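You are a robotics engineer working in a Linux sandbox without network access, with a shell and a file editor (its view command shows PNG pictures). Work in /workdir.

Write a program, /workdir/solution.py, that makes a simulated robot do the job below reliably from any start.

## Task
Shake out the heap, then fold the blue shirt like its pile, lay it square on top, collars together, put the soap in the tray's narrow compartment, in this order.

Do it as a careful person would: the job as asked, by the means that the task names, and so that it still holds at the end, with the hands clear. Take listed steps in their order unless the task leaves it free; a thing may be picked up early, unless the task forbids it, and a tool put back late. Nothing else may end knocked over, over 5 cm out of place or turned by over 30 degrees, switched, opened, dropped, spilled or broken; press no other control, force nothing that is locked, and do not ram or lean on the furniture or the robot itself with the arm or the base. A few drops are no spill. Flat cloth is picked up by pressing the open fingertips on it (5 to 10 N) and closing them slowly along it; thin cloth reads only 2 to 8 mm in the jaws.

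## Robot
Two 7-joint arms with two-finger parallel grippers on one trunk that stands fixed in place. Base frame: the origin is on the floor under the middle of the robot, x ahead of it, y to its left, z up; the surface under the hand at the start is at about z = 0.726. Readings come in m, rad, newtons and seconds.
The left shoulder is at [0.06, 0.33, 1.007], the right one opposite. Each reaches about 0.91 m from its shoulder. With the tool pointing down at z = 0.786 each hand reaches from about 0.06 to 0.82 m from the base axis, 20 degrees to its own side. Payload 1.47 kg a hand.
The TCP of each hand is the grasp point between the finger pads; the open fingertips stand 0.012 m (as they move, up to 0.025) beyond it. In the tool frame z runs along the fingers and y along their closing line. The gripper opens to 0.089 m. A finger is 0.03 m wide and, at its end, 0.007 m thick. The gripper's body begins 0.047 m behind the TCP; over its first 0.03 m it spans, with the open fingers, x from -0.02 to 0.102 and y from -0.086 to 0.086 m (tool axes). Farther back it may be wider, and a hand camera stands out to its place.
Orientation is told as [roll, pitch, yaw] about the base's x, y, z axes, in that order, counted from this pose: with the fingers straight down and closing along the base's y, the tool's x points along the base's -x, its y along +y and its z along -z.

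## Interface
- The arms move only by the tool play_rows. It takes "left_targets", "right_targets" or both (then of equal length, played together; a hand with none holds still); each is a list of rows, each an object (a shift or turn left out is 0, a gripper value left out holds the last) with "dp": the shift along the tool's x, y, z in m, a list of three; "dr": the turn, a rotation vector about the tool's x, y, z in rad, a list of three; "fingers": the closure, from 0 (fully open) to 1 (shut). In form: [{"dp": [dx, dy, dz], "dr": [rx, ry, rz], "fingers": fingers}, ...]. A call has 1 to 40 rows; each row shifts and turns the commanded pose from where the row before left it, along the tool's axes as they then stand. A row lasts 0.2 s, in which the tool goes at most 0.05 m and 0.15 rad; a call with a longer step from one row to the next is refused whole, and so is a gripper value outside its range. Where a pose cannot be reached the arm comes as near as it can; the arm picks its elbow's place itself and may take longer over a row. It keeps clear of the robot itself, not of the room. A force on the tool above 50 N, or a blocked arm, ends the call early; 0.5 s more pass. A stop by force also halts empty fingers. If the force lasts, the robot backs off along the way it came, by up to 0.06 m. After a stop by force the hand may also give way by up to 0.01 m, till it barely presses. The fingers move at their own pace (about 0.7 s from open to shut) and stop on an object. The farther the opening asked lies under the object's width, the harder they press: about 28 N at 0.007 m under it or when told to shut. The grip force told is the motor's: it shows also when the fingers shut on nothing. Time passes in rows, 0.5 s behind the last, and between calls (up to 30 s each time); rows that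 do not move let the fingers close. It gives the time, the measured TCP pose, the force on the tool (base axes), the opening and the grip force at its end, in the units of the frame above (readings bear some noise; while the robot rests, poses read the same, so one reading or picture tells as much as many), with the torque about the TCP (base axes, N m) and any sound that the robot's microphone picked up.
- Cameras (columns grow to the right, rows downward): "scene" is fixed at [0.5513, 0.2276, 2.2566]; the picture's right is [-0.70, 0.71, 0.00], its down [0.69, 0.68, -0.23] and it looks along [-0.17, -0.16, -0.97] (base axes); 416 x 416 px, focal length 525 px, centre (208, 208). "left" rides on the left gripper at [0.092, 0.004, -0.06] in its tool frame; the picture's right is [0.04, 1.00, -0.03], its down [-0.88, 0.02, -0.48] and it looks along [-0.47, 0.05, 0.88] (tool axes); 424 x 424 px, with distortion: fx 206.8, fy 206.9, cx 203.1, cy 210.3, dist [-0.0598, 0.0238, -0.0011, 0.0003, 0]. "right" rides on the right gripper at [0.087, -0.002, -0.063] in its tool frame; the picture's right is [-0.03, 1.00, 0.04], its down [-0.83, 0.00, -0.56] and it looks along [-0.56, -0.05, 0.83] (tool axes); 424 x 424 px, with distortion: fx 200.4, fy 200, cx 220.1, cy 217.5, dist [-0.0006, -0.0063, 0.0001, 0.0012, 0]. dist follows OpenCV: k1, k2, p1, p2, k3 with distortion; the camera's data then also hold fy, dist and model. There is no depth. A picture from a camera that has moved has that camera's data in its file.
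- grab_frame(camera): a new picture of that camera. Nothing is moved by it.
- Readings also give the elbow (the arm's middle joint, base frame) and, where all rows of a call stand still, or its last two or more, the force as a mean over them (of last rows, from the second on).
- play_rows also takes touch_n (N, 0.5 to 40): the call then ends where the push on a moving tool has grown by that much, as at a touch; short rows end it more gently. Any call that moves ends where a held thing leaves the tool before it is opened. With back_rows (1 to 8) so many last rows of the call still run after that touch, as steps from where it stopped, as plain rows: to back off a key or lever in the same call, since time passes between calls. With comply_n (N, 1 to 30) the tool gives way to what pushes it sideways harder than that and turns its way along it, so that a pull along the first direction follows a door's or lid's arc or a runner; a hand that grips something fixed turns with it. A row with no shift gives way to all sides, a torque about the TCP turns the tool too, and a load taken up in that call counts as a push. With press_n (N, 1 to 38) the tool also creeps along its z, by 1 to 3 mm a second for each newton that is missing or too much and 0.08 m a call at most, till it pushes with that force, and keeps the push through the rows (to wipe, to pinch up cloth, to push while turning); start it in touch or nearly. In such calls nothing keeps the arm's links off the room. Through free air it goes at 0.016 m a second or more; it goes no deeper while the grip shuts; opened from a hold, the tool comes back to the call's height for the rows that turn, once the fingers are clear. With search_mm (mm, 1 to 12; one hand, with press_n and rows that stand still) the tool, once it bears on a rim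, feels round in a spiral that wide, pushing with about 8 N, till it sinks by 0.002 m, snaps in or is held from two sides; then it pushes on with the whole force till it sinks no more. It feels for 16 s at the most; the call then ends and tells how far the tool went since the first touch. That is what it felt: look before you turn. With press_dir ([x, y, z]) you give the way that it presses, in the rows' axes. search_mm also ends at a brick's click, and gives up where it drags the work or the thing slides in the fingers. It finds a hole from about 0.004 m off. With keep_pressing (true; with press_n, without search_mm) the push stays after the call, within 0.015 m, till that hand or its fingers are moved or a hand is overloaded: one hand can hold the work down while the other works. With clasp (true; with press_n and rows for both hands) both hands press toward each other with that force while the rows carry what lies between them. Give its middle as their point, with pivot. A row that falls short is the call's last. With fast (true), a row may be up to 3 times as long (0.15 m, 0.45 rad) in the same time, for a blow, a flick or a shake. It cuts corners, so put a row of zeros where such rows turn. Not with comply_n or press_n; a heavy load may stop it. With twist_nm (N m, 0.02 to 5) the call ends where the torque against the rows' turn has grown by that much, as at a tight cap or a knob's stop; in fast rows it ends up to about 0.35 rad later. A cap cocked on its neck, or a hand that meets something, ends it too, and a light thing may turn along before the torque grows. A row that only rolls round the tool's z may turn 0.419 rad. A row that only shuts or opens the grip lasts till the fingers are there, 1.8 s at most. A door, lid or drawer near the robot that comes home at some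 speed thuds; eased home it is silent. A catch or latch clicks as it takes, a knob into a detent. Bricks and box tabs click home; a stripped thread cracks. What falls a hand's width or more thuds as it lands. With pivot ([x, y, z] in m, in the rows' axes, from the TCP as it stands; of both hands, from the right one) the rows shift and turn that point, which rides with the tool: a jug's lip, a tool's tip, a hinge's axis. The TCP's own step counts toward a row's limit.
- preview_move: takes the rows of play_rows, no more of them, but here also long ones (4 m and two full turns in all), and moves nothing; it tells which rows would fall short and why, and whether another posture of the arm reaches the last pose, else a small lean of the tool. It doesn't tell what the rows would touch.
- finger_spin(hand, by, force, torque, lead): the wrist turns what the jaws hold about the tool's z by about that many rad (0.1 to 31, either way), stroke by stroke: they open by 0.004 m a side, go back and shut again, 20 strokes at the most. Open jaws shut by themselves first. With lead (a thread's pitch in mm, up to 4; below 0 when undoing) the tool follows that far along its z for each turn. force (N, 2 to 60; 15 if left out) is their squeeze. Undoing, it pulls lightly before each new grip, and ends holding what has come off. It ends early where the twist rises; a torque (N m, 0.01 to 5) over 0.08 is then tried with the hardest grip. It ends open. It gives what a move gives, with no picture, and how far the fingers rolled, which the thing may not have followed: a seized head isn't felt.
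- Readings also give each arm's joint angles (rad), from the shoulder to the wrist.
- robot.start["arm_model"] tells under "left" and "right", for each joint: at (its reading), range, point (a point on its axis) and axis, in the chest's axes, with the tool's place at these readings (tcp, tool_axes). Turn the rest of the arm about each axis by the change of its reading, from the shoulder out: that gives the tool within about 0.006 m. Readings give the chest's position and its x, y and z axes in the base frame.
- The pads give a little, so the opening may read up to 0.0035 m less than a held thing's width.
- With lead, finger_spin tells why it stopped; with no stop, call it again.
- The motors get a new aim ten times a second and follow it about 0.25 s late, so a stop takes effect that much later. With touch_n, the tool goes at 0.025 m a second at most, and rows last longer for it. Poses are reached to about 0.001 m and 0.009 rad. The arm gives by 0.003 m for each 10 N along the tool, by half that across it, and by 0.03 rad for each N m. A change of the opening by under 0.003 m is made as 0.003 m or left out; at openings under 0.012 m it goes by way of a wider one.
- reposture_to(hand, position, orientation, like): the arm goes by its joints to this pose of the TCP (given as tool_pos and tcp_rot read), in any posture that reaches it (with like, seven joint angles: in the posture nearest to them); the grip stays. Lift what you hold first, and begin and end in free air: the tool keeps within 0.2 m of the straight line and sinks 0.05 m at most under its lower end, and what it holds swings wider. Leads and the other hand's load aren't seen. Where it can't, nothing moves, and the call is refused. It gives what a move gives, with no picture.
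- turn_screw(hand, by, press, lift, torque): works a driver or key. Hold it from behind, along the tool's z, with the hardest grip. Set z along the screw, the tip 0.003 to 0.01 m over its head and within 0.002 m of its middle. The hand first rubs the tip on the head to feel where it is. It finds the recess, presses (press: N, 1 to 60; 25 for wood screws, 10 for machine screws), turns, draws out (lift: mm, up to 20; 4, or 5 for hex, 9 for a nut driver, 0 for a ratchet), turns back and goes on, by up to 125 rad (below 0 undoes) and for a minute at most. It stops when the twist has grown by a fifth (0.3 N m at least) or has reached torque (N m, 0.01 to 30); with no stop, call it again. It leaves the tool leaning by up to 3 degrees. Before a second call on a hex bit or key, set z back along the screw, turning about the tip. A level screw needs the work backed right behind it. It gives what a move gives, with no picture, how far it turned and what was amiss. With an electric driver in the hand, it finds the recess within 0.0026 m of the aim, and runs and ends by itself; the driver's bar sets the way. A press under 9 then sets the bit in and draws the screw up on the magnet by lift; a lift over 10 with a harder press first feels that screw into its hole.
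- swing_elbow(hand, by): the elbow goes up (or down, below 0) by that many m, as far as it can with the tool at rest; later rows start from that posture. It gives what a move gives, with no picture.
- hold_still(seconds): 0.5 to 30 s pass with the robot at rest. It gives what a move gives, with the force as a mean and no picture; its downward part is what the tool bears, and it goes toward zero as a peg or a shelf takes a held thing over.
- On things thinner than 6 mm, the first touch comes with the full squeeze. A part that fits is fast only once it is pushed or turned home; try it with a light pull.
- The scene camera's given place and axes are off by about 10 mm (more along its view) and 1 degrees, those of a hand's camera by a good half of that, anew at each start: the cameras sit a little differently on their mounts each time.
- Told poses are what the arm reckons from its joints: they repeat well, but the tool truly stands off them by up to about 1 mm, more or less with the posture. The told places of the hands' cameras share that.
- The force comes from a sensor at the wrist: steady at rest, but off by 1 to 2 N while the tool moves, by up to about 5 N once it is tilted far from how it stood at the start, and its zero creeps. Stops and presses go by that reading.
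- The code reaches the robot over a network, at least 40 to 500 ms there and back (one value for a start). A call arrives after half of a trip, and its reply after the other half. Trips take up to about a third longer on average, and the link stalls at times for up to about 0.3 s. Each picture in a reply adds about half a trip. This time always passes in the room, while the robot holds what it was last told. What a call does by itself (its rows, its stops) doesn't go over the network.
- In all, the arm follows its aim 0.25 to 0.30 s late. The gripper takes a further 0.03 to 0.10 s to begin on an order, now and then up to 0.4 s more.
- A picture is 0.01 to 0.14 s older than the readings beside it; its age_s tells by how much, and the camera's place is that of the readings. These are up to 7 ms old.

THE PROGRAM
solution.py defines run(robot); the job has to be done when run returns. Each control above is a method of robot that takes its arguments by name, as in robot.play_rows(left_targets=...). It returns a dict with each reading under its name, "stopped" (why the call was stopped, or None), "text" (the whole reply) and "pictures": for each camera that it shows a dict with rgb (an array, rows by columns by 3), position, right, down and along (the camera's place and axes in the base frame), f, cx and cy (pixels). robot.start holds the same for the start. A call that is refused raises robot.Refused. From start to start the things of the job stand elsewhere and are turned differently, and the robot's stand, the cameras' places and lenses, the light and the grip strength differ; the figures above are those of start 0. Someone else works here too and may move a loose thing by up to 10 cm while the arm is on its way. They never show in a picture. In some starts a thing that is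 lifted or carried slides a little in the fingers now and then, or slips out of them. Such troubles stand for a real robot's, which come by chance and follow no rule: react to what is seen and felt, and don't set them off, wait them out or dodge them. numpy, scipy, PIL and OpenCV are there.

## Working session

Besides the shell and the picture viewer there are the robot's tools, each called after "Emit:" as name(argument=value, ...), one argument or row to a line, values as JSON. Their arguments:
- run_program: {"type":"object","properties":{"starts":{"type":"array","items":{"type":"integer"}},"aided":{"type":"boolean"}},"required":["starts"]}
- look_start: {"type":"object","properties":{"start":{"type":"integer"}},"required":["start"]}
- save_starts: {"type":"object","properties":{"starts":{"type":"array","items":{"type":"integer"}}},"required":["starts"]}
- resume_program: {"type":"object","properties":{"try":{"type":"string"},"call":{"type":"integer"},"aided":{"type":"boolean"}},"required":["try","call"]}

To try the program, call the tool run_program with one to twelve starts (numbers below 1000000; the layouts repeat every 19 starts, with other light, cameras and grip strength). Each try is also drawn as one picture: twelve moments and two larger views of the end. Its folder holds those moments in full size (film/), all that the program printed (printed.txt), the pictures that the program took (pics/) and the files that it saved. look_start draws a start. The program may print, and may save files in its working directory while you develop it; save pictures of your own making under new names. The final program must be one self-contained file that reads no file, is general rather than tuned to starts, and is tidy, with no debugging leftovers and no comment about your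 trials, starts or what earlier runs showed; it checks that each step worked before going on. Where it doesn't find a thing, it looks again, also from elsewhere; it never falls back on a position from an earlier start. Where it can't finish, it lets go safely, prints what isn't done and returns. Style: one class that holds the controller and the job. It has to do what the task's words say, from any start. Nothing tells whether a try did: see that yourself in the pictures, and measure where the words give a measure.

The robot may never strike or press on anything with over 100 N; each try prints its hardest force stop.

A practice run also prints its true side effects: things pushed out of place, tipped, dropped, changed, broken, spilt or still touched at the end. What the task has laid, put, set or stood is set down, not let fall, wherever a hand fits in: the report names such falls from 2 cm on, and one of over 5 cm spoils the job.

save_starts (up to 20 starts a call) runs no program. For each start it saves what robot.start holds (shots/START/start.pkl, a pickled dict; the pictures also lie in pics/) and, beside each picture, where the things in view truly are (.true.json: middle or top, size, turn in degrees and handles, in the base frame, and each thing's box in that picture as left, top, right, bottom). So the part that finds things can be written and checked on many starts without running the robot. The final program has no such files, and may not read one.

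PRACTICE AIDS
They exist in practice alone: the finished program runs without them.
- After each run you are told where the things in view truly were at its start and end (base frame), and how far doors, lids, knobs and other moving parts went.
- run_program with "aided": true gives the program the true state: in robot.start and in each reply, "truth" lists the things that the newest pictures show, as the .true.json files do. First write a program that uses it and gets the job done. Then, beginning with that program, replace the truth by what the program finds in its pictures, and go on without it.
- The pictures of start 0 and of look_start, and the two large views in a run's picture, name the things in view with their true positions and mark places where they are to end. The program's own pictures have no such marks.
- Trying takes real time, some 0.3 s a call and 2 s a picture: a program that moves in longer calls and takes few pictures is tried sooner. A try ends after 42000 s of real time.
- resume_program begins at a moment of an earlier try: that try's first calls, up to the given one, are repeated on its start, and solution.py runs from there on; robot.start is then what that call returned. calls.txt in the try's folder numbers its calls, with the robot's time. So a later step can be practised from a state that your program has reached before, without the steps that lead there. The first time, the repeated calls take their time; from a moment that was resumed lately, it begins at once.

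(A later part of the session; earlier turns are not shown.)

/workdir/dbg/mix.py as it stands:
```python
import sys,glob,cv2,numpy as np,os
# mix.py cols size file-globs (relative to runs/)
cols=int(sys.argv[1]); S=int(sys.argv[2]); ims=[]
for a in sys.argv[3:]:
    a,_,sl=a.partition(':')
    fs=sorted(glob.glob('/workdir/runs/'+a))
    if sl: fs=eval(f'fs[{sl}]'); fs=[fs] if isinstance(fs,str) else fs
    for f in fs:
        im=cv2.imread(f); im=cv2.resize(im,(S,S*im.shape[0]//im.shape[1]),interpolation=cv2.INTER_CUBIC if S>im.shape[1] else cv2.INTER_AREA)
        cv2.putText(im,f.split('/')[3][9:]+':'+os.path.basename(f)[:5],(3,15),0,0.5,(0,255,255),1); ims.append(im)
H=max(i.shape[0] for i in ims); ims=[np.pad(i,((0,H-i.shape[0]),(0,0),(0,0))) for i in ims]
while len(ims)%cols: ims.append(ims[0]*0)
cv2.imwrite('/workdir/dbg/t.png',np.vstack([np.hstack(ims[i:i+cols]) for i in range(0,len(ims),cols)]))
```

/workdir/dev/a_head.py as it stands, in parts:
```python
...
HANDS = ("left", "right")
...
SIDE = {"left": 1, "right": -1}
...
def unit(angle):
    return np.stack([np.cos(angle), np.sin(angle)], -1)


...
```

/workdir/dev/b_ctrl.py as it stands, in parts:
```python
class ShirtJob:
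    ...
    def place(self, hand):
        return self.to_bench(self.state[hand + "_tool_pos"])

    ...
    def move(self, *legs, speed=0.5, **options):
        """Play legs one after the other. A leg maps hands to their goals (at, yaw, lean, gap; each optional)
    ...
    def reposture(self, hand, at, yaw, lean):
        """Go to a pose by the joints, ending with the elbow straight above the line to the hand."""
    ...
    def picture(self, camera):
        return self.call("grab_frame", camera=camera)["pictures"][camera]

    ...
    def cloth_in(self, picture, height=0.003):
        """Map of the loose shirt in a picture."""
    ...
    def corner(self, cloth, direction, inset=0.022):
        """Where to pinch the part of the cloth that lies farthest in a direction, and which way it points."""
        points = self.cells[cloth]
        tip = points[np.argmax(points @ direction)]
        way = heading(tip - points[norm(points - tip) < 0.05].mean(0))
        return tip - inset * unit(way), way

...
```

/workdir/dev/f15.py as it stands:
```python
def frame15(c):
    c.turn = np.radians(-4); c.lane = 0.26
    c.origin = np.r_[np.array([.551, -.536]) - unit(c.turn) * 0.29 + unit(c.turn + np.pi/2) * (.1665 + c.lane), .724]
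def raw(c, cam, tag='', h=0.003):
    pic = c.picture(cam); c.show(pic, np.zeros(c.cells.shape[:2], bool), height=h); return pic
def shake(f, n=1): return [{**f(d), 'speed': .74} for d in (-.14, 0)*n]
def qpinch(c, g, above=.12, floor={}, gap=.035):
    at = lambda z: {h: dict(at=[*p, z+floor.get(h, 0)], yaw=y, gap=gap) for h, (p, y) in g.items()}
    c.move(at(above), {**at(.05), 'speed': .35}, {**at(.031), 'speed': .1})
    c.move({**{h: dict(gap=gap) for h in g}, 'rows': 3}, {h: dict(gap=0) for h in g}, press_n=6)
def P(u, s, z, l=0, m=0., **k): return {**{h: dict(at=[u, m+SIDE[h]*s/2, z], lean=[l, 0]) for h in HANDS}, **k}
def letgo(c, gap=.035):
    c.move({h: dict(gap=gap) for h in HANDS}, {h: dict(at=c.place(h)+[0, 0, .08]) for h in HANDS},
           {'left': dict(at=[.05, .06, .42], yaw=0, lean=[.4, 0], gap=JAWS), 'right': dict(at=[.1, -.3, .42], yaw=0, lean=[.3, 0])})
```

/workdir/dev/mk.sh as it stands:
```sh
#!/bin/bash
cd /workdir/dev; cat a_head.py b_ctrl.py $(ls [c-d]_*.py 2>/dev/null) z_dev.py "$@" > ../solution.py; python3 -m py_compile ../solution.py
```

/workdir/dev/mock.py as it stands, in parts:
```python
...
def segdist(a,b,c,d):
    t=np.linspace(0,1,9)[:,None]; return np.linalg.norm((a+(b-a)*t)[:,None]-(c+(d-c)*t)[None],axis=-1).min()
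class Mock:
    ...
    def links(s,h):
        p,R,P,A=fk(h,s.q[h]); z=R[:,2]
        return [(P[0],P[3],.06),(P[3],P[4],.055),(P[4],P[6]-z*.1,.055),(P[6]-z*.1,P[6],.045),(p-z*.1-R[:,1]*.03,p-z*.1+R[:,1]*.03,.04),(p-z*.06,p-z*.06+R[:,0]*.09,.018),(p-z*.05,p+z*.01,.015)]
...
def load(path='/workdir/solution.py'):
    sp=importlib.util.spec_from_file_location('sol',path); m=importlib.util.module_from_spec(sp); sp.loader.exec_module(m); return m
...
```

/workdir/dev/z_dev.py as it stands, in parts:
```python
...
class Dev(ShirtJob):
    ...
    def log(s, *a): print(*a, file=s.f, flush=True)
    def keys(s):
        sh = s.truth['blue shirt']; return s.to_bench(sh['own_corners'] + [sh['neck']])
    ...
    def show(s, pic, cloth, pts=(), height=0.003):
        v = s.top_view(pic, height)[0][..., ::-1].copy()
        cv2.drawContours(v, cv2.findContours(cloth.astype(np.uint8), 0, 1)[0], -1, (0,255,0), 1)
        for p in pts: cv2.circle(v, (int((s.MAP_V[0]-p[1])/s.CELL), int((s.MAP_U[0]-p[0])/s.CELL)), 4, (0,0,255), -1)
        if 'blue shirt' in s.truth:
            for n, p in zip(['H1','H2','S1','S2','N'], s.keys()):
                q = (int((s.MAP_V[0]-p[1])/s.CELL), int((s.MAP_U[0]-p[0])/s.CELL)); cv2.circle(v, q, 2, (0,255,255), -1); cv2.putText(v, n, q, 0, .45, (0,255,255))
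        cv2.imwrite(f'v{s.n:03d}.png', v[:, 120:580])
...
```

View /workdir/runs/010_start15/film.png

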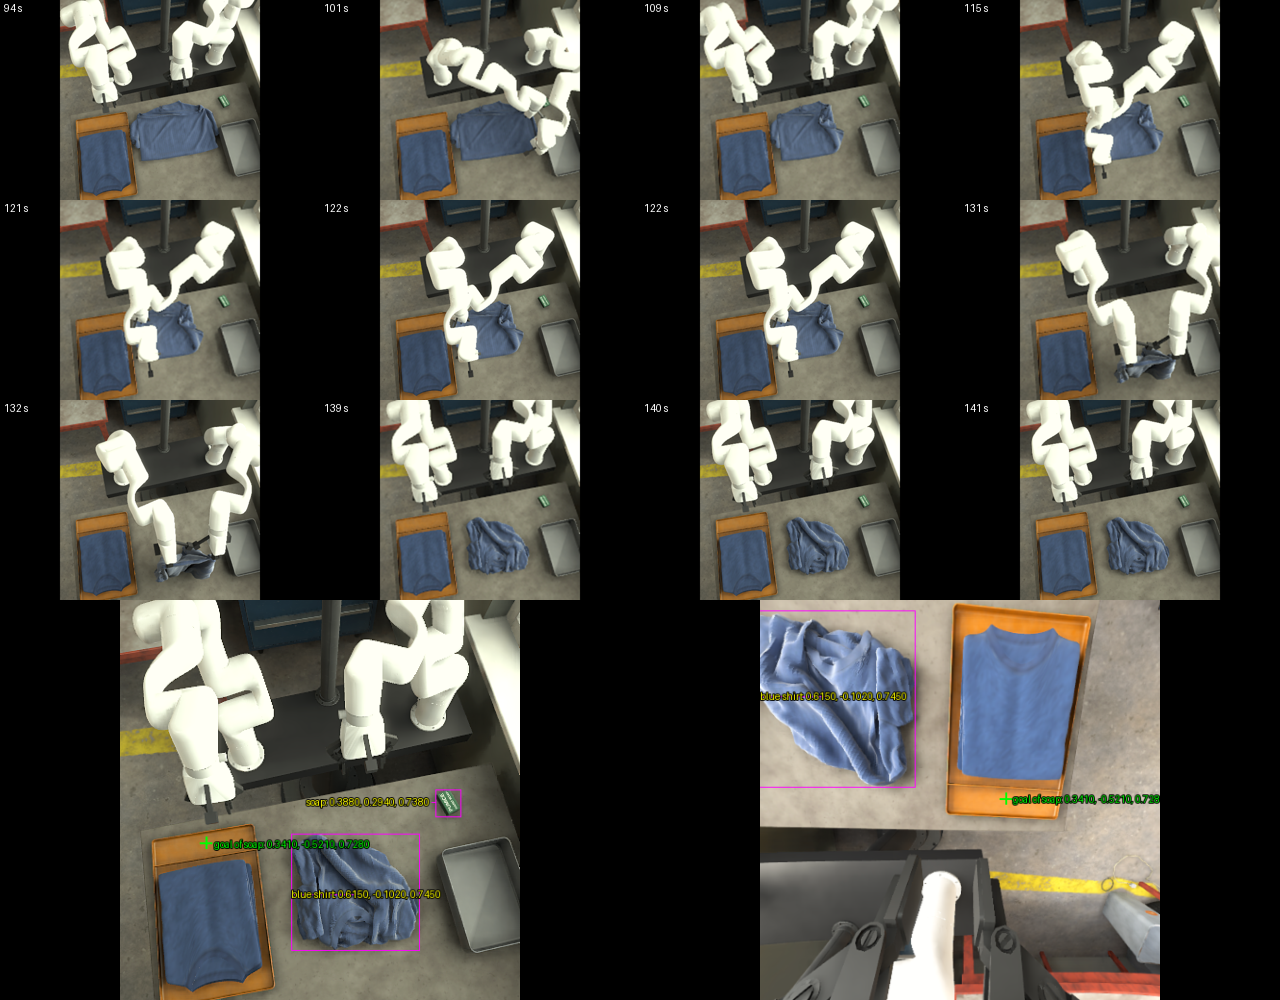

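```bash
cd /workdir/dev; python3 - <<'E'
from mock import *
r=Mock(15)
for f,idx in (('010_start15',[1,3,6,7,8,9,12,14]),('006_start12',[11]),('009_start15',[1,6,8])):
    H=pickle.load(open(f'../runs/{f}/hist.pkl','rb'))
    for i in idx:
        s=H[i-1][2]; r.q={h:np.array(s[h+'_joint angles']) for h in M}
        L={h:r.links(h) for h in M}
        d=sorted((round(segdist(a,b,c,e)-x-q,3),j,k) for j,(a,b,x) in enumerate(L['left']) for k,(c,e,q) in enumerate(L['right']))
        print(f,i,[(float(a),b,c) for a,b,c in d[:3]],r.q['left'],r.q['right'])
E
sed -i "s/{'left': dict(at=\[.05, .06, .42\], yaw=0, lean=\[.4, 0\], gap=JAWS)/{'left': dict(at=[.1, .06, .48], yaw=0, lean=[.45, 0], gap=JAWS)/" f15.py
cat > e9.py <<'E'
def look(c, dirs, inset):
    pic = c.picture('left'); cloth = c.cloth_in(pic)
    g = {h: c.corner(cloth, [dirs[0], SIDE[h]*dirs[1]], inset) for h in HANDS}
    c.show(pic, cloth, [p for p, w in g.values()]); c.log(g); return g
def arc(h, p, line, top=.9): return [{h: dict(at=[p[0], line+(p[1]-line)*np.cos(t), .045+top*abs(p[1]-line)*np.sin(t)])} for t in np.radians([45, 90, 135, 180])]
def experiment(c):
    frame15(c); m = .045
    c.reposture('right', [.15,-.2,.4], 0, [.4,0])
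    qpinch(c, {'left': ([-.005, .21], 0), 'right': ([.008, -.19], 0)}, gap=.04)
    s = .40
    c.move(P(.05, s, .2), P(.2, s, .74, 1.0, m), P(-.01, s, .70, 1.0, m, speed=.2))
    c.picture('scene')
    c.move(P(.09, s, .62, .8, m), P(.49, s, .23, .3, m), P(.34, s, .16, 0, m), P(.50, s, .07, 0, m), speed=.3)
    c.picture('scene')
    for h in ('right', 'left'):
        p = c.place(h); line = m+SIDE[h]*.125
        c.move(*arc(h, p, line), {h: dict(gap=.035)}, {h: dict(at=[p[0]-.03, 2*line-p[1], .12])}, {h: dict(at=[.25, m+SIDE[h]*.25, .3]), 'speed': .5}, speed=.2)
    letgo(c); g = look(c, (-.35, .9), .028); mid = c.keys()[4][1]
    qpinch(c, {h: (p, SIDE[h]*.4) for h, (p, w) in g.items()}, gap=.04)
    for h in ('right', 'left'):
        p = g[h][0]; line = mid+SIDE[h]*.14
        c.move(*arc(h, p, line, .8), {h: dict(gap=.035)}, {h: dict(at=[p[0], 2*line-p[1], .12])}, {h: dict(at=[p[0], m+SIDE[h]*.25, .25]), 'speed': .5}, speed=.22)
    letgo(c); g = look(c, (.9, .45), .03)
    qpinch(c, {h: (p, -SIDE[h]*.6) for h, (p, w) in g.items()}, gap=.045)
    s = g['left'][0][1]-g['right'][0][1]; u0 = c.keys()[4][0]-.02
    c.move(P(u0+.52, s, .21, .3, mid), P(u0+.40, s, .29, 0, mid), P(u0+.18, s, .15, 0, mid), P(u0+.11, s, .05, 0, mid), speed=.22)
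    letgo(c); look(c, (.7, .7), .03)
E
./mk.sh f15.py e9.py; python3 mock.py 15
```

```text
010_start15 1 [(-0.016, 1, 2), (-0.006, 1, 3), (0.046, 2, 2)] [ 0.07  0.83  0.29  1.48 -0.29  0.87 -0.81] [ 0.8   0.81  0.16  1.51 -0.16  0.84  0.37]
010_start15 3 [(0.017, 1, 2), (0.027, 1, 3), (0.05, 2, 2)] [ 0.36  1.01  0.3   1.14 -0.3   1.   -0.58] [ 0.78  0.38 -0.08  2.19  0.05  0.58  1.43]
010_start15 6 [(-0.009, 2, 1), (0.001, 3, 1), (0.028, 1, 1)] [ 0.84  1.13  0.43  1.04 -0.51  0.85  0.53] [ 0.56  0.76 -0.62  1.76  0.58  0.81 -0.27]
010_start15 7 [(-0.01, 2, 1), (-0.0, 3, 1), (0.027, 1, 1)] [ 0.84  1.13  0.43  1.03 -0.51  0.85  0.53] [ 0.56  0.76 -0.61  1.76  0.59  0.81 -0.27]
010_start15 8 [(-0.045, 2, 1), (-0.035, 3, 1), (-0.002, 1, 1)] [ 0.79  0.92  0.43  1.15 -0.4   1.01  0.7 ] [ 0.58  0.6  -0.58  1.73  0.39  0.93 -0.07]
010_start15 9 [(-0.017, 2, 1), (-0.007, 3, 1), (0.025, 1, 1)] [ 0.79  0.88  0.44  1.16 -0.39  1.03  0.69] [ 0.59  0.49 -0.61  1.64  0.31  1.11 -0.02]
010_start15 12 [(-0.002, 5, 5), (0.072, 4, 5), (0.074, 5, 4)] [ 0.14  1.05  0.54  1.18 -0.54  1.06 -0.92] [ 0.42  0.73 -0.23  1.66  0.23  0.78 -1.41]
010_start15 14 [(-0.003, 5, 5), (0.07, 4, 5), (0.072, 5, 4)] [ 0.14  0.54  0.56  1.13 -0.64  1.01 -0.89] [ 0.52  0.22 -0.28  1.51 -0.15  0.84 -1.2 ]
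006_start12 11 [(-0.018, 5, 4), (0.0, 5, 3), (0.049, 3, 2)] [ 0.27 -0.8   0.08  2.59  0.07  1.36 -0.28] [ 0.22  0.49  0.84  1.74 -0.58  0.79  0.19]
009_start15 1 [(0.008, 1, 2), (0.018, 1, 3), (0.062, 2, 2)] [ 0.11  0.78  0.26  1.52 -0.28  0.86  0.41] [ 0.75  0.71  0.2   1.68 -0.2   0.77  1.12]
009_start15 6 [(0.0, 2, 1), (0.01, 3, 1), (0.045, 1, 1)] [ 0.82  1.07  0.48  1.12 -0.51  0.99  1.26] [ 0.28  0.64 -0.27  1.82  0.23  0.71 -0.05]
009_start15 8 [(0.002, 2, 1), (0.012, 3, 1), (0.066, 1, 1)] [ 0.46  0.66  0.53  1.85 -0.45  0.76  1.16] [ 0.48  0.72 -0.2   1.62  0.18  0.82  0.27]
15 t=52 18:arms=0.064 19:arms=0.064 20:arms=0.047 21:arms=0.047
```

Emit:
resume_program(
  try="007_start15",
  call=46,
  aided=true,
)

```text
start 15: the program ran to its end; ended at 178 s after 22 calls; force stops 0; side effects: none; picture: runs/011_start15/film.png
truly, at the start (base frame, m): blue shirt middle [0.498, -0.016, 0.764], its own corners (two of the hem, then the upper outer ends) [[0.41, -0.032, 0.726], [0.532, -0.028, 0.725], [0.48, -0.176, 0.73], [0.438, 0.034, 0.725]], the middle of its top edge [0.613, -0.063, 0.728], 13% lying open; soap middle [0.388, 0.294, 0.738], turned -168.0 degrees; tray's narrow compartment top [0.341, -0.521, 0.728], turned -94.0 degrees
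truly, at the end (base frame, m): blue shirt middle [0.472, 0.067, 0.74], its own corners (two of the hem, then the upper outer ends) [[0.365, 0.076, 0.778], [0.398, 0.002, 0.747], [0.394, 0.07, 0.743], [0.542, 0.154, 0.731]], the middle of its top edge [0.299, 0.112, 0.726], 27% lying open; soap middle [0.388, 0.294, 0.738], turned -168.0 degrees; tray's narrow compartment top [0.341, -0.521, 0.728], turned -94.0 degrees
```

```bash
cd /workdir; cat runs/011_start15/log.txt | cut -c1-230; python3 dbg/mix.py 3 460 '011*/pics/*scene.png:-2:' '011*/v*.png' 
```

```text
[1] repo 2s t=104.8  r:[ 0.15  -0.199  0.4  ] w=88.9 F=[-0.6  0.1  0. ]
[2] play 13s t=108.2  l:[-0.005  0.211  0.031] w=39.5 F=[-0.1 -0.1  0.1] r:[ 0.008 -0.191  0.031] w=39.5 F=[-0.4  0.1  0.5]
[3] play 79s t=114.8  l:[-0.003  0.209  0.028] w=4.6 F=[-0.2 -0.7  6. ] r:[ 0.009 -0.19   0.029] w=5.3 F=[0.  1.1 5.8]
[4] play 40s t=118.9  l:[-0.009  0.246  0.699] w=4.2 F=[ 1.3 -0.7  0.5] r:[-0.011 -0.153  0.698] w=4.6 F=[-1.2  1.7 -0.5]
[5] pic scene [-2, 25, 67] [1, -17, 68] [1, -12, 10] [5, 28, 19] [0, 13, 4] 0.09
[6] play 51s t=124.6  l:[0.502 0.25  0.072] w=4.2 F=[ 1.  -0.7  0.9] r:[ 0.5   -0.153  0.071] w=4.6 F=[0.  1.1 0.8]
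[7] pic scene [48, 25, 4] [50, -17, 4] [10, -11, 0] [24, 24, 1] [-1, 15, 0] 0.66
[8] play 54s t=130.5  r:[ 0.248 -0.205  0.296] w=35.3 F=[-0.2  0.3 -0.1]
[9] play 33s t=135.7  l:[0.25  0.296 0.297] w=35.3 F=[-0.6  0.1 -0.3]
[10] play 2s t=138.8  l:[0.101 0.063 0.482] w=88.5 F=[1.1 0.7 0.2] r:[ 0.1   -0.301  0.42 ] w=35.3 F=[-0.4  0.3 -0.1]
[11] pic left [48, 9, 2] [50, -3, 3] [10, -11, 0] [24, 24, 1] [-1, 15, 0] 0.62
{'left': (array([0.13 , 0.253]), np.float64(2.0070480911201027)), 'right': (array([ 0.069, -0.129]), np.float64(-2.2038308949145584))}
[12] play 12s t=142.9  l:[0.128 0.251 0.031] w=39.9 F=[0.1 0.4 0.8] r:[ 0.07  -0.129  0.031] w=40.3 F=[-0.3  0.3  0.2]
[13] play 95s t=149.5  l:[0.129 0.25  0.03 ] w=6.1 F=[ 0.5 -1.2  5.9] r:[ 0.072 -0.128  0.028] w=4.2 F=[0.4 0.2 4.8]
[14] play 71s t=154.5  r:[ 0.068 -0.206  0.248] w=35.3 F=[-0.2  0.5 -0.1]
[15] play 27s t=157.7  l:[0.129 0.295 0.247] w=35.3 F=[-0.7 -0.1 -0.4]
[16] play 2s t=160.5  l:[0.101 0.061 0.479] w=88.9 F=[0.7 0.8 0.2] r:[ 0.1   -0.301  0.419] w=35.3 F=[-0.6  0.7 -0.2]
[17] pic left [48, 9, 1] [47, -1, 3] [9, 17, 2] [23, 26, 1] [-1, 20, 0] 0.46
{'left': (array([0.535, 0.126]), np.float64(0.26724792305699363)), 'right': (array([ 0.507, -0.028]), np.float64(-0.5742566013773236))}
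[18] play 10s t=164.1  l:[0.536 0.127 0.038] w=46.0 F=[-0.2 -0.9  7.8] r:[ 0.506 -0.026  0.033] w=45.2 F=[-0.5  0.8  1.8]
[19] play 39s t=167.1  l:[0.537 0.127 0.036] w=1.9 F=[-0.8  0.2  6.8] r:[ 0.507 -0.025  0.03 ] w=3.0 F=[-1.3  1.1  5.3]
[20] play 65s t=172.6  l:[0.08  0.221 0.047] w=1.9 F=[-0.2 -0.  -0.2] r:[0.082 0.068 0.047] w=2.7 F=[-0.1  0.3  0. ]
[21] play 37s t=176.8  l:[0.101 0.062 0.48 ] w=88.9 F=[ 0.7  0.3 -0.1] r:[ 0.1   -0.301  0.418] w=35.0 F=[-0.5  0.4  0.1]
[22] pic left [6, 17, 5] [10, 10, 2] [9, 17, 2] [23, 26, 1] [-1, 20, 0] 0.27
{'left': (array([0.284, 0.297]), np.float64(0.7700835803693333)), 'right': (array([0.245, 0.004]), np.float64(-1.0353076995933423))}
```

View /workdir/dbg/t.png

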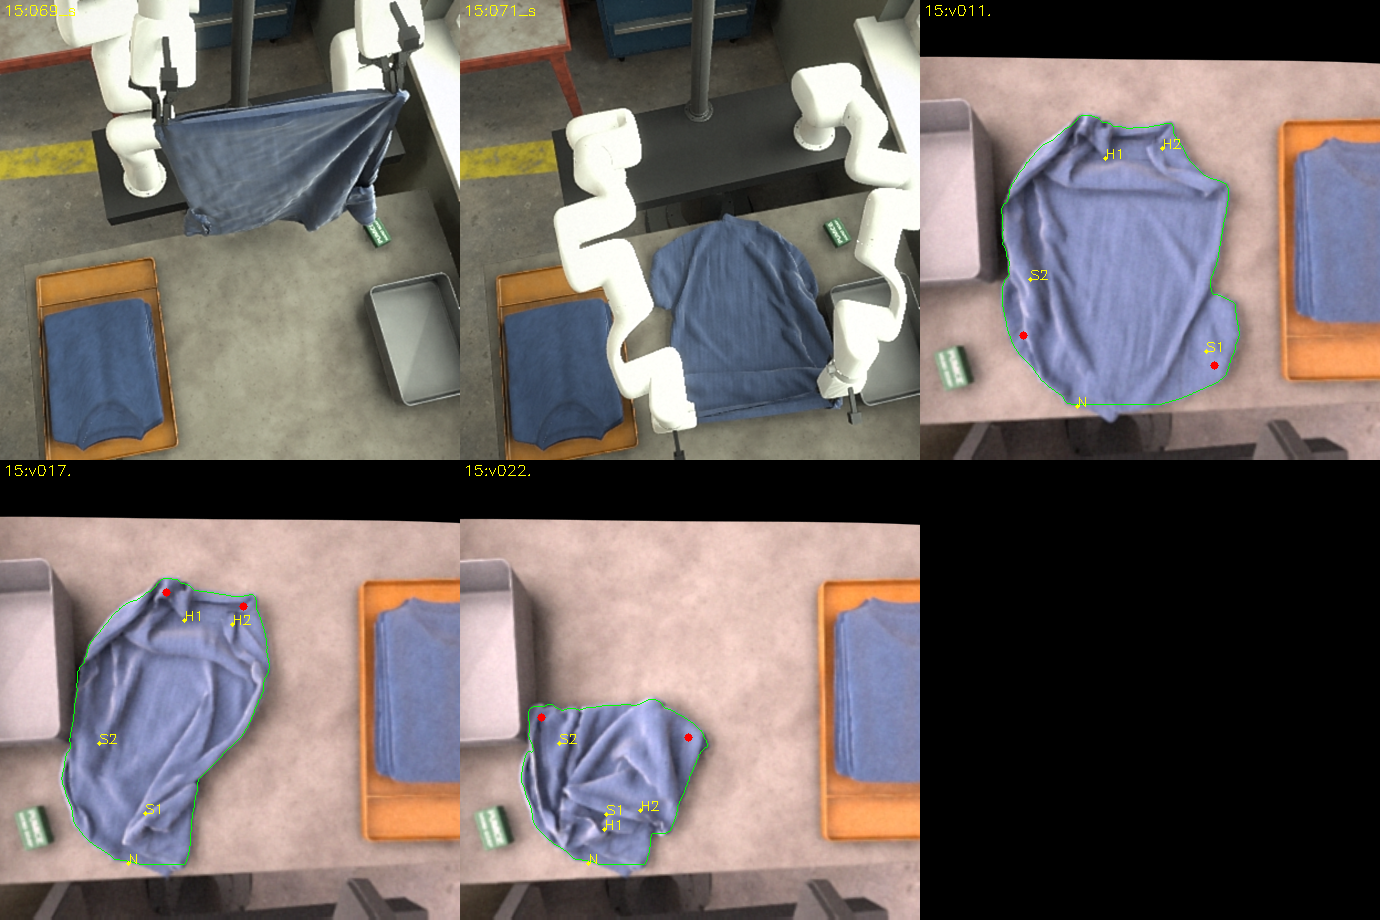

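```bash
cd /workdir/dev; cat > e10.py <<'E'
def experiment(c):
    V = {'left': [(0.08, 0.20, 0.55, 0.0, .5), (0.16, 0.10, 0.40, -0.9, .3), (0.08, 0.24, 0.36, 0.3, .75)],
         'right': [(0.10, -0.38, 0.55, 0.0, .5), (0.17, -0.42, 0.38, -0.9, .3), (0.12, -0.22, 0.42, 0.7, .7)]}
    for i in range(3):
        if i == 0:
            for h in HANDS: v = V[h][0]; c.reposture(h, v[:3], v[3], v[4]*unit(v[3]))
        else: c.move({h: dict(at=V[h][i][:3], yaw=V[h][i][3], lean=V[h][i][4]*unit(V[h][i][3])) for h in HANDS})
        for h in HANDS: c.picture(h)
E
./mk.sh e10.py; python3 mock.py 0 5 14
```

```text
0 t=10 
5 t=10 5:wall=0.008 8:wall=0.0
14 t=10 1:wall=0.075 2:wall=0.075 5:wall=0.085 8:wall=0.075
```

Emit:
run_program(
  starts=[0,1,2,3,4,5,6,7,8,9,10,11],
  aided=true,
)

```text
start 0: the program ran to its end; ended at 13 s after 10 calls; force stops 0; side effects: none; picture: runs/012_start0/film.png
truly, at the start (base frame, m): blue shirt middle [0.577, -0.004, 0.77], its own corners (two of the hem, then the upper outer ends) [[0.67, 0.004, 0.729], [0.567, -0.022, 0.728], [0.657, 0.121, 0.738], [0.646, -0.063, 0.727]], the middle of its top edge [0.468, 0.027, 0.73], 12% lying open; soap middle [0.46, 0.447, 0.739], turned -130.0 degrees; tray's narrow compartment top [0.403, -0.457, 0.73], turned -88.0 degrees; orange van tray middle [0.603, -0.451, 0.735], turned -88.0 degrees; folded blue shirt middle [0.64, -0.453, 0.759], turned -87.0 degrees; folded blue shirt middle [0.655, -0.446, 0.739], turned -89.0 degrees
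truly, at the end (base frame, m): blue shirt middle [0.577, -0.004, 0.77], its own corners (two of the hem, then the upper outer ends) [[0.67, 0.004, 0.729], [0.567, -0.022, 0.728], [0.657, 0.121, 0.738], [0.646, -0.063, 0.727]], the middle of its top edge [0.468, 0.027, 0.73], 12% lying open; soap middle [0.46, 0.447, 0.739], turned -130.0 degrees; tray's narrow compartment top [0.403, -0.457, 0.73], turned -88.0 degrees

start 1: the program ran to its end; ended at 15 s after 10 calls; force stops 0; side effects: none; picture: runs/012_start1/film.png
truly, at the start (base frame, m): blue shirt middle [0.522, -0.132, 0.781], its own corners (two of the hem, then the upper outer ends) [[0.615, -0.123, 0.741], [0.512, -0.15, 0.739], [0.601, -0.006, 0.749], [0.591, -0.19, 0.738]], the middle of its top edge [0.413, -0.102, 0.742], 12% lying open; soap middle [0.41, 0.254, 0.751], turned -136.0 degrees; tray's narrow compartment top [0.395, -0.578, 0.741], turned -88.0 degrees; folded blue shirt middle [0.625, -0.573, 0.771], turned -87.0 degrees; orange van tray middle [0.589, -0.57, 0.746], turned -88.0 degrees; folded blue shirt middle [0.641, -0.566, 0.75], turned -89.0 degrees
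truly, at the end (base frame, m): blue shirt middle [0.522, -0.132, 0.781], its own corners (two of the hem, then the upper outer ends) [[0.615, -0.123, 0.741], [0.512, -0.15, 0.739], [0.601, -0.006, 0.749], [0.591, -0.19, 0.738]], the middle of its top edge [0.413, -0.102, 0.742], 12% lying open; soap middle [0.41, 0.254, 0.751], turned -136.0 degrees; tray's narrow compartment top [0.395, -0.578, 0.741], turned -88.0 degrees

start 2: the program ran to its end; ended at 14 s after 10 calls; force stops 0; side effects: none; picture: runs/012_start2/film.png
truly, at the start (base frame, m): blue shirt middle [0.536, -0.031, 0.771], its own corners (two of the hem, then the upper outer ends) [[0.629, -0.021, 0.731], [0.526, -0.05, 0.729], [0.613, 0.095, 0.739], [0.605, -0.089, 0.728]], the middle of its top edge [0.426, -0.002, 0.732], 12% lying open; soap middle [0.358, 0.327, 0.74], turned -27.0 degrees; tray's narrow compartment top [0.394, -0.504, 0.732], turned -88.0 degrees; folded blue shirt middle [0.646, -0.5, 0.761], turned -87.0 degrees; orange van tray middle [0.606, -0.498, 0.737], turned -88.0 degrees; folded blue shirt middle [0.663, -0.494, 0.741], turned -90.0 degrees
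truly, at the end (base frame, m): blue shirt middle [0.536, -0.031, 0.771], its own corners (two of the hem, then the upper outer ends) [[0.629, -0.021, 0.731], [0.526, -0.05, 0.729], [0.613, 0.095, 0.739], [0.605, -0.089, 0.728]], the middle of its top edge [0.426, -0.002, 0.732], 12% lying open; soap middle [0.358, 0.327, 0.74], turned -27.0 degrees; tray's narrow compartment top [0.394, -0.504, 0.732], turned -88.0 degrees

start 3: the program ran to its end; ended at 11 s after 10 calls; force stops 0; side effects: none; picture: runs/012_start3/film.png
truly, at the start (base frame, m): blue shirt middle [0.514, 0.001, 0.783], its own corners (two of the hem, then the upper outer ends) [[0.455, -0.043, 0.741], [0.506, -0.009, 0.741], [0.473, -0.126, 0.752], [0.444, 0.075, 0.741]], the middle of its top edge [0.627, -0.021, 0.744], 12% lying open; soap middle [0.395, 0.294, 0.752], turned 25.0 degrees; tray's narrow compartment top [0.394, -0.463, 0.744], turned -94.0 degrees; folded blue shirt middle [0.617, -0.48, 0.773], turned -92.0 degrees; orange van tray middle [0.583, -0.474, 0.748], turned -94.0 degrees; folded blue shirt middle [0.634, -0.479, 0.753], turned -95.0 degrees
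truly, at the end (base frame, m): blue shirt middle [0.514, 0.001, 0.783], its own corners (two of the hem, then the upper outer ends) [[0.455, -0.043, 0.741], [0.506, -0.009, 0.741], [0.473, -0.126, 0.752], [0.444, 0.075, 0.741]], the middle of its top edge [0.627, -0.021, 0.744], 12% lying open; soap middle [0.395, 0.294, 0.752], turned 25.0 degrees; tray's narrow compartment top [0.394, -0.463, 0.744], turned -94.0 degrees

start 4: the program ran to its end; ended at 13 s after 10 calls; force stops 0; side effects: none; picture: runs/012_start4/film.png
truly, at the start (base frame, m): blue shirt middle [0.555, 0.064, 0.777], its own corners (two of the hem, then the upper outer ends) [[0.494, 0.027, 0.739], [0.606, 0.063, 0.745], [0.57, -0.03, 0.738], [0.515, 0.096, 0.738]], the middle of its top edge [0.679, -0.003, 0.745], 13% lying open; soap middle [0.422, 0.392, 0.749], turned -145.0 degrees; tray's narrow compartment top [0.502, -0.479, 0.741], turned -85.0 degrees
truly, at the end (base frame, m): blue shirt middle [0.555, 0.064, 0.777], its own corners (two of the hem, then the upper outer ends) [[0.494, 0.027, 0.739], [0.606, 0.063, 0.745], [0.57, -0.03, 0.738], [0.515, 0.096, 0.738]], the middle of its top edge [0.679, -0.003, 0.745], 13% lying open; soap middle [0.422, 0.392, 0.749], turned -145.0 degrees; tray's narrow compartment top [0.502, -0.479, 0.741], turned -85.0 degrees

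start 5: the program ran to its end; ended at 12 s after 10 calls; force stops 0; side effects: none; picture: runs/012_start5/film.png
truly, at the start (base frame, m): blue shirt middle [0.443, -0.12, 0.773], its own corners (two of the hem, then the upper outer ends) [[0.35, -0.122, 0.732], [0.455, -0.103, 0.731], [0.356, -0.24, 0.741], [0.379, -0.057, 0.73]], the middle of its top edge [0.55, -0.158, 0.733], 12% lying open; soap middle [0.338, 0.272, 0.743], turned 71.0 degrees; tray's narrow compartment top [0.255, -0.593, 0.733], turned -93.0 degrees; washing basket middle [0.623, 0.207, 0.771], turned 11.0 degrees; folded blue shirt middle [0.496, -0.611, 0.762], turned -92.0 degrees; folded blue shirt middle [0.513, -0.607, 0.742], turned -95.0 degrees; orange van tray middle [0.458, -0.605, 0.738], turned -93.0 degrees
truly, at the end (base frame, m): blue shirt middle [0.443, -0.12, 0.773], its own corners (two of the hem, then the upper outer ends) [[0.35, -0.122, 0.732], [0.455, -0.103, 0.731], [0.356, -0.24, 0.741], [0.379, -0.057, 0.73]], the middle of its top edge [0.55, -0.158, 0.733], 12% lying open; soap middle [0.338, 0.272, 0.743], turned 71.0 degrees; tray's narrow compartment top [0.255, -0.593, 0.733], turned -93.0 degrees; washing basket middle [0.623, 0.207, 0.771], turned 11.0 degrees

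start 6: the program ran to its end; ended at 12 s after 10 calls; force stops 0; side effects: none; picture: runs/012_start6/film.png
truly, at the start (base frame, m): blue shirt middle [0.556, 0.061, 0.773], its own corners (two of the hem, then the upper outer ends) [[0.649, 0.058, 0.732], [0.543, 0.044, 0.73], [0.65, 0.176, 0.741], [0.617, -0.006, 0.73]], the middle of its top edge [0.451, 0.105, 0.733], 12% lying open; soap middle [0.441, 0.458, 0.742], turned 74.0 degrees; tray's narrow compartment top [0.33, -0.384, 0.733], turned -98.0 degrees
truly, at the end (base frame, m): blue shirt middle [0.556, 0.061, 0.773], its own corners (two of the hem, then the upper outer ends) [[0.649, 0.058, 0.732], [0.543, 0.044, 0.73], [0.65, 0.176, 0.741], [0.617, -0.006, 0.73]], the middle of its top edge [0.451, 0.105, 0.733], 12% lying open; soap middle [0.441, 0.458, 0.742], turned 74.0 degrees; tray's narrow compartment top [0.33, -0.384, 0.733], turned -98.0 degrees

start 7: the program ran to its end; ended at 11 s after 10 calls; force stops 0; side effects: none; picture: runs/012_start7/film.png
truly, at the start (base frame, m): blue shirt middle [0.572, -0.072, 0.775], its own corners (two of the hem, then the upper outer ends) [[0.666, -0.069, 0.735], [0.56, -0.089, 0.733], [0.659, 0.048, 0.743], [0.637, -0.135, 0.732]], the middle of its top edge [0.465, -0.034, 0.736], 12% lying open; soap middle [0.458, 0.304, 0.745], turned -36.0 degrees; tray's narrow compartment top [0.369, -0.515, 0.735], turned -96.0 degrees
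truly, at the end (base frame, m): blue shirt middle [0.572, -0.072, 0.775], its own corners (two of the hem, then the upper outer ends) [[0.666, -0.069, 0.735], [0.56, -0.089, 0.733], [0.659, 0.048, 0.743], [0.637, -0.135, 0.732]], the middle of its top edge [0.465, -0.034, 0.736], 12% lying open; soap middle [0.458, 0.304, 0.745], turned -36.0 degrees; tray's narrow compartment top [0.369, -0.515, 0.735], turned -96.0 degrees

start 8: the program ran to its end; ended at 16 s after 10 calls; force stops 0; side effects: none; picture: runs/012_start8/film.png
truly, at the start (base frame, m): blue shirt middle [0.528, -0.054, 0.782], its own corners (two of the hem, then the upper outer ends) [[0.621, -0.048, 0.742], [0.517, -0.072, 0.74], [0.611, 0.07, 0.75], [0.595, -0.114, 0.739]], the middle of its top edge [0.419, -0.02, 0.743], 12% lying open; soap middle [0.417, 0.375, 0.751], turned 38.0 degrees; tray's narrow compartment top [0.343, -0.49, 0.742], turned -94.0 degrees
truly, at the end (base frame, m): blue shirt middle [0.528, -0.054, 0.782], its own corners (two of the hem, then the upper outer ends) [[0.621, -0.048, 0.742], [0.517, -0.072, 0.74], [0.611, 0.07, 0.75], [0.595, -0.114, 0.739]], the middle of its top edge [0.419, -0.02, 0.743], 12% lying open; soap middle [0.417, 0.375, 0.751], turned 38.0 degrees; tray's narrow compartment top [0.343, -0.49, 0.742], turned -94.0 degrees

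start 9: the program ran to its end; ended at 16 s after 10 calls; force stops 0; side effects: none; picture: runs/012_start9/film.png
truly, at the start (base frame, m): blue shirt middle [0.495, -0.041, 0.777], its own corners (two of the hem, then the upper outer ends) [[0.401, -0.041, 0.737], [0.507, -0.023, 0.735], [0.405, -0.159, 0.745], [0.431, 0.024, 0.735]], the middle of its top edge [0.601, -0.08, 0.738], 12% lying open; soap middle [0.439, 0.245, 0.748], turned 100.0 degrees; tray's narrow compartment top [0.334, -0.543, 0.738], turned -95.0 degrees; folded blue shirt middle [0.572, -0.569, 0.767], turned -94.0 degrees; orange van tray middle [0.535, -0.562, 0.743], turned -95.0 degrees; folded blue shirt middle [0.589, -0.567, 0.747], turned -97.0 degrees
truly, at the end (base frame, m): blue shirt middle [0.495, -0.041, 0.777], its own corners (two of the hem, then the upper outer ends) [[0.401, -0.041, 0.737], [0.507, -0.023, 0.735], [0.405, -0.159, 0.745], [0.431, 0.024, 0.735]], the middle of its top edge [0.601, -0.08, 0.738], 12% lying open; soap middle [0.439, 0.245, 0.748], turned 100.0 degrees; tray's narrow compartment top [0.334, -0.543, 0.738], turned -95.0 degrees

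start 10: the program ran to its end; ended at 16 s after 10 calls; force stops 0; side effects: none; picture: runs/012_start10/film.png
truly, at the start (base frame, m): blue shirt middle [0.528, -0.152, 0.781], its own corners (two of the hem, then the upper outer ends) [[0.44, -0.124, 0.739], [0.571, -0.115, 0.743], [0.553, -0.225, 0.738], [0.483, -0.058, 0.738]], the middle of its top edge [0.613, -0.263, 0.744], 12% lying open; soap middle [0.453, 0.197, 0.75], turned -128.0 degrees; tray's narrow compartment top [0.325, -0.591, 0.741], turned -98.0 degrees; folded blue shirt middle [0.559, -0.628, 0.77], turned -97.0 degrees; orange van tray middle [0.523, -0.619, 0.746], turned -98.0 degrees
truly, at the end (base frame, m): blue shirt middle [0.528, -0.152, 0.781], its own corners (two of the hem, then the upper outer ends) [[0.44, -0.124, 0.739], [0.571, -0.115, 0.743], [0.553, -0.225, 0.738], [0.483, -0.058, 0.738]], the middle of its top edge [0.613, -0.263, 0.744], 12% lying open; soap middle [0.453, 0.197, 0.75], turned -128.0 degrees; tray's narrow compartment top [0.325, -0.591, 0.741], turned -98.0 degrees

start 11: the program ran to its end; ended at 13 s after 10 calls; force stops 0; side effects: none; picture: runs/012_start11/film.png
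truly, at the start (base frame, m): blue shirt middle [0.473, -0.025, 0.783], its own corners (two of the hem, then the upper outer ends) [[0.566, -0.022, 0.742], [0.461, -0.042, 0.741], [0.56, 0.096, 0.751], [0.538, -0.087, 0.74]], the middle of its top edge [0.366, 0.012, 0.743], 12% lying open; soap middle [0.353, 0.402, 0.752], turned 99.0 degrees; tray's narrow compartment top [0.282, -0.492, 0.743], turned -88.0 degrees
truly, at the end (base frame, m): blue shirt middle [0.473, -0.025, 0.783], its own corners (two of the hem, then the upper outer ends) [[0.566, -0.022, 0.742], [0.461, -0.042, 0.741], [0.56, 0.096, 0.751], [0.538, -0.087, 0.74]], the middle of its top edge [0.366, 0.012, 0.743], 12% lying open; soap middle [0.353, 0.402, 0.752], turned 99.0 degrees; tray's narrow compartment top [0.282, -0.492, 0.743], turned -88.0 degrees; washing basket middle [0.58, 0.396, 0.78], turned -8.0 degrees
```

Emit:
run_program(
  starts=[12,13,14,15,16,17,18],
  aided=true,
)

```text
start 12: the program ran to its end; ended at 13 s after 10 calls; force stops 0; side effects: none; picture: runs/013_start12/film.png
truly, at the start (base frame, m): blue shirt middle [0.559, 0.079, 0.761], its own corners (two of the hem, then the upper outer ends) [[0.506, 0.109, 0.741], [0.58, 0.108, 0.73], [0.489, -0.063, 0.729], [0.518, 0.12, 0.729]], the middle of its top edge [0.691, 0.027, 0.732], 15% lying open; soap middle [0.461, 0.34, 0.742], turned 52.0 degrees; tray's narrow compartment top [0.382, -0.425, 0.732], turned -94.0 degrees; washing basket middle [0.759, 0.367, 0.77], turned -4.0 degrees; folded blue shirt middle [0.636, -0.446, 0.762], turned -93.0 degrees; orange van tray middle [0.596, -0.44, 0.738], turned -94.0 degrees; folded blue shirt middle [0.654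, -0.442, 0.741], turned -95.0 degrees
truly, at the end (base frame, m): blue shirt middle [0.559, 0.079, 0.761], its own corners (two of the hem, then the upper outer ends) [[0.506, 0.109, 0.741], [0.58, 0.108, 0.73], [0.489, -0.063, 0.729], [0.518, 0.12, 0.729]], the middle of its top edge [0.691, 0.027, 0.732], 15% lying open; soap middle [0.461, 0.34, 0.742], turned 52.0 degrees; tray's narrow compartment top [0.382, -0.425, 0.732], turned -94.0 degrees

start 13: the program ran to its end; ended at 14 s after 10 calls; force stops 0; side effects: none; picture: runs/013_start13/film.png
truly, at the start (base frame, m): blue shirt middle [0.547, 0.013, 0.775], its own corners (two of the hem, then the upper outer ends) [[0.455, -0.006, 0.734], [0.555, 0.032, 0.733], [0.482, -0.121, 0.743], [0.472, 0.064, 0.732]], the middle of its top edge [0.659, -0.005, 0.735], 12% lying open; soap middle [0.373, 0.371, 0.745], turned -24.0 degrees; tray's narrow compartment top [0.466, -0.513, 0.735], turned -81.0 degrees; washing basket middle [0.68, 0.39, 0.776], turned 14.0 degrees
truly, at the end (base frame, m): blue shirt middle [0.547, 0.013, 0.775], its own corners (two of the hem, then the upper outer ends) [[0.455, -0.006, 0.734], [0.555, 0.032, 0.733], [0.482, -0.121, 0.743], [0.472, 0.064, 0.732]], the middle of its top edge [0.659, -0.005, 0.735], 12% lying open; soap middle [0.373, 0.371, 0.745], turned -24.0 degrees; tray's narrow compartment top [0.466, -0.513, 0.735], turned -81.0 degrees

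start 14: the program ran to its end; ended at 14 s after 10 calls; force stops 0; side effects: none; picture: runs/013_start14/film.png
truly, at the start (base frame, m): blue shirt middle [0.502, -0.161, 0.765], its own corners (two of the hem, then the upper outer ends) [[0.595, -0.155, 0.725], [0.491, -0.179, 0.723], [0.585, -0.038, 0.733], [0.569, -0.221, 0.722]], the middle of its top edge [0.393, -0.127, 0.726], 12% lying open; soap middle [0.339, 0.229, 0.734], turned -178.0 degrees; tray's narrow compartment top [0.33, -0.64, 0.725], turned -88.0 degrees; washing basket middle [0.579, 0.245, 0.761], turned 16.0 degrees; folded blue shirt middle [0.552, -0.637, 0.755], turned -87.0 degrees; orange van tray middle [0.518, -0.634, 0.73], turned -88.0 degrees; folded blue shirt middle [0.567, -0.628, 0.734], turned -89.0 degrees
truly, at the end (base frame, m): blue shirt middle [0.502, -0.161, 0.765], its own corners (two of the hem, then the upper outer ends) [[0.595, -0.155, 0.725], [0.491, -0.179, 0.723], [0.585, -0.038, 0.733], [0.569, -0.221, 0.722]], the middle of its top edge [0.393, -0.127, 0.726], 12% lying open; soap middle [0.339, 0.229, 0.734], turned -178.0 degrees; tray's narrow compartment top [0.33, -0.64, 0.725], turned -88.0 degrees; washing basket middle [0.579, 0.245, 0.761], turned 16.0 degrees

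start 15: the program ran to its end; ended at 17 s after 10 calls; force stops 0; side effects: none; picture: runs/013_start15/film.png
truly, at the start (base frame, m): blue shirt middle [0.498, -0.016, 0.764], its own corners (two of the hem, then the upper outer ends) [[0.41, -0.032, 0.726], [0.532, -0.028, 0.725], [0.48, -0.176, 0.73], [0.438, 0.034, 0.725]], the middle of its top edge [0.613, -0.063, 0.728], 13% lying open; soap middle [0.388, 0.294, 0.738], turned -168.0 degrees; tray's narrow compartment top [0.341, -0.521, 0.728], turned -94.0 degrees
truly, at the end (base frame, m): blue shirt middle [0.498, -0.016, 0.764], its own corners (two of the hem, then the upper outer ends) [[0.41, -0.032, 0.726], [0.532, -0.028, 0.725], [0.48, -0.176, 0.73], [0.438, 0.034, 0.725]], the middle of its top edge [0.613, -0.063, 0.728], 13% lying open; soap middle [0.388, 0.294, 0.738], turned -168.0 degrees; tray's narrow compartment top [0.341, -0.521, 0.728], turned -94.0 degrees

start 16: the program ran to its end; ended at 13 s after 10 calls; force stops 0; side effects: none; picture: runs/013_start16/film.png
truly, at the start (base frame, m): blue shirt middle [0.472, -0.103, 0.774], its own corners (two of the hem, then the upper outer ends) [[0.379, -0.109, 0.734], [0.483, -0.085, 0.732], [0.39, -0.226, 0.742], [0.405, -0.043, 0.731]], the middle of its top edge [0.581, -0.136, 0.735], 12% lying open; soap middle [0.359, 0.197, 0.743], turned 148.0 degrees; tray's narrow compartment top [0.341, -0.603, 0.735], turned -89.0 degrees; washing basket middle [0.648, 0.281, 0.771], turned 3.0 degrees; folded blue shirt middle [0.582, -0.605, 0.764], turned -88.0 degrees; orange van tray middle [0.544, -0.601, 0.74], turned -89.0 degrees; folded blue shirt middle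 [0.597, -0.598, 0.744], turned -91.0 degrees
truly, at the end (base frame, m): blue shirt middle [0.472, -0.103, 0.774], its own corners (two of the hem, then the upper outer ends) [[0.379, -0.109, 0.734], [0.483, -0.085, 0.732], [0.39, -0.226, 0.742], [0.405, -0.043, 0.731]], the middle of its top edge [0.581, -0.136, 0.735], 12% lying open; soap middle [0.359, 0.197, 0.743], turned 148.0 degrees; tray's narrow compartment top [0.341, -0.603, 0.735], turned -89.0 degrees

start 17: the program ran to its end; ended at 15 s after 10 calls; force stops 0; side effects: none; picture: runs/013_start17/film.png
truly, at the start (base frame, m): blue shirt middle [0.595, -0.005, 0.765], its own corners (two of the hem, then the upper outer ends) [[0.687, 0.005, 0.724], [0.585, -0.024, 0.722], [0.671, 0.122, 0.733], [0.664, -0.062, 0.722]], the middle of its top edge [0.484, 0.023, 0.725], 12% lying open; soap middle [0.401, 0.412, 0.735], turned -56.0 degrees; tray's narrow compartment top [0.438, -0.48, 0.725], turned -85.0 degrees; washing basket middle [0.706, 0.37, 0.76], turned -6.0 degrees
truly, at the end (base frame, m): blue shirt middle [0.595, -0.005, 0.765], its own corners (two of the hem, then the upper outer ends) [[0.687, 0.005, 0.724], [0.585, -0.024, 0.722], [0.671, 0.122, 0.733], [0.664, -0.062, 0.722]], the middle of its top edge [0.484, 0.023, 0.725], 12% lying open; soap middle [0.401, 0.412, 0.735], turned -56.0 degrees

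start 18: the program ran to its end; ended at 15 s after 10 calls; force stops 0; side effects: none; picture: runs/013_start18/film.png
truly, at the start (base frame, m): blue shirt middle [0.457, -0.157, 0.773], its own corners (two of the hem, then the upper outer ends) [[0.551, -0.151, 0.732], [0.446, -0.175, 0.731], [0.54, -0.034, 0.741], [0.524, -0.218, 0.73]], the middle of its top edge [0.349, -0.123, 0.733], 12% lying open; soap middle [0.298, 0.275, 0.742], turned -123.0 degrees; tray's narrow compartment top [0.266, -0.607, 0.733], turned -90.0 degrees; folded blue shirt middle [0.507, -0.61, 0.762], turned -88.0 degrees; folded blue shirt middle [0.523, -0.603, 0.742], turned -91.0 degrees; orange van tray middle [0.469, -0.606, 0.738], turned -90.0 degrees; washing basket middle [0.597, 0.243, 0.77], turned -3.0 degrees
truly, at the end (base frame, m): blue shirt middle [0.457, -0.157, 0.773], its own corners (two of the hem, then the upper outer ends) [[0.551, -0.151, 0.732], [0.446, -0.175, 0.731], [0.54, -0.034, 0.741], [0.524, -0.218, 0.73]], the middle of its top edge [0.349, -0.123, 0.733], 12% lying open; soap middle [0.298, 0.275, 0.742], turned -123.0 degrees; tray's narrow compartment top [0.266, -0.607, 0.733], turned -90.0 degrees; washing basket middle [0.597, 0.243, 0.77], turned -3.0 degrees
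```

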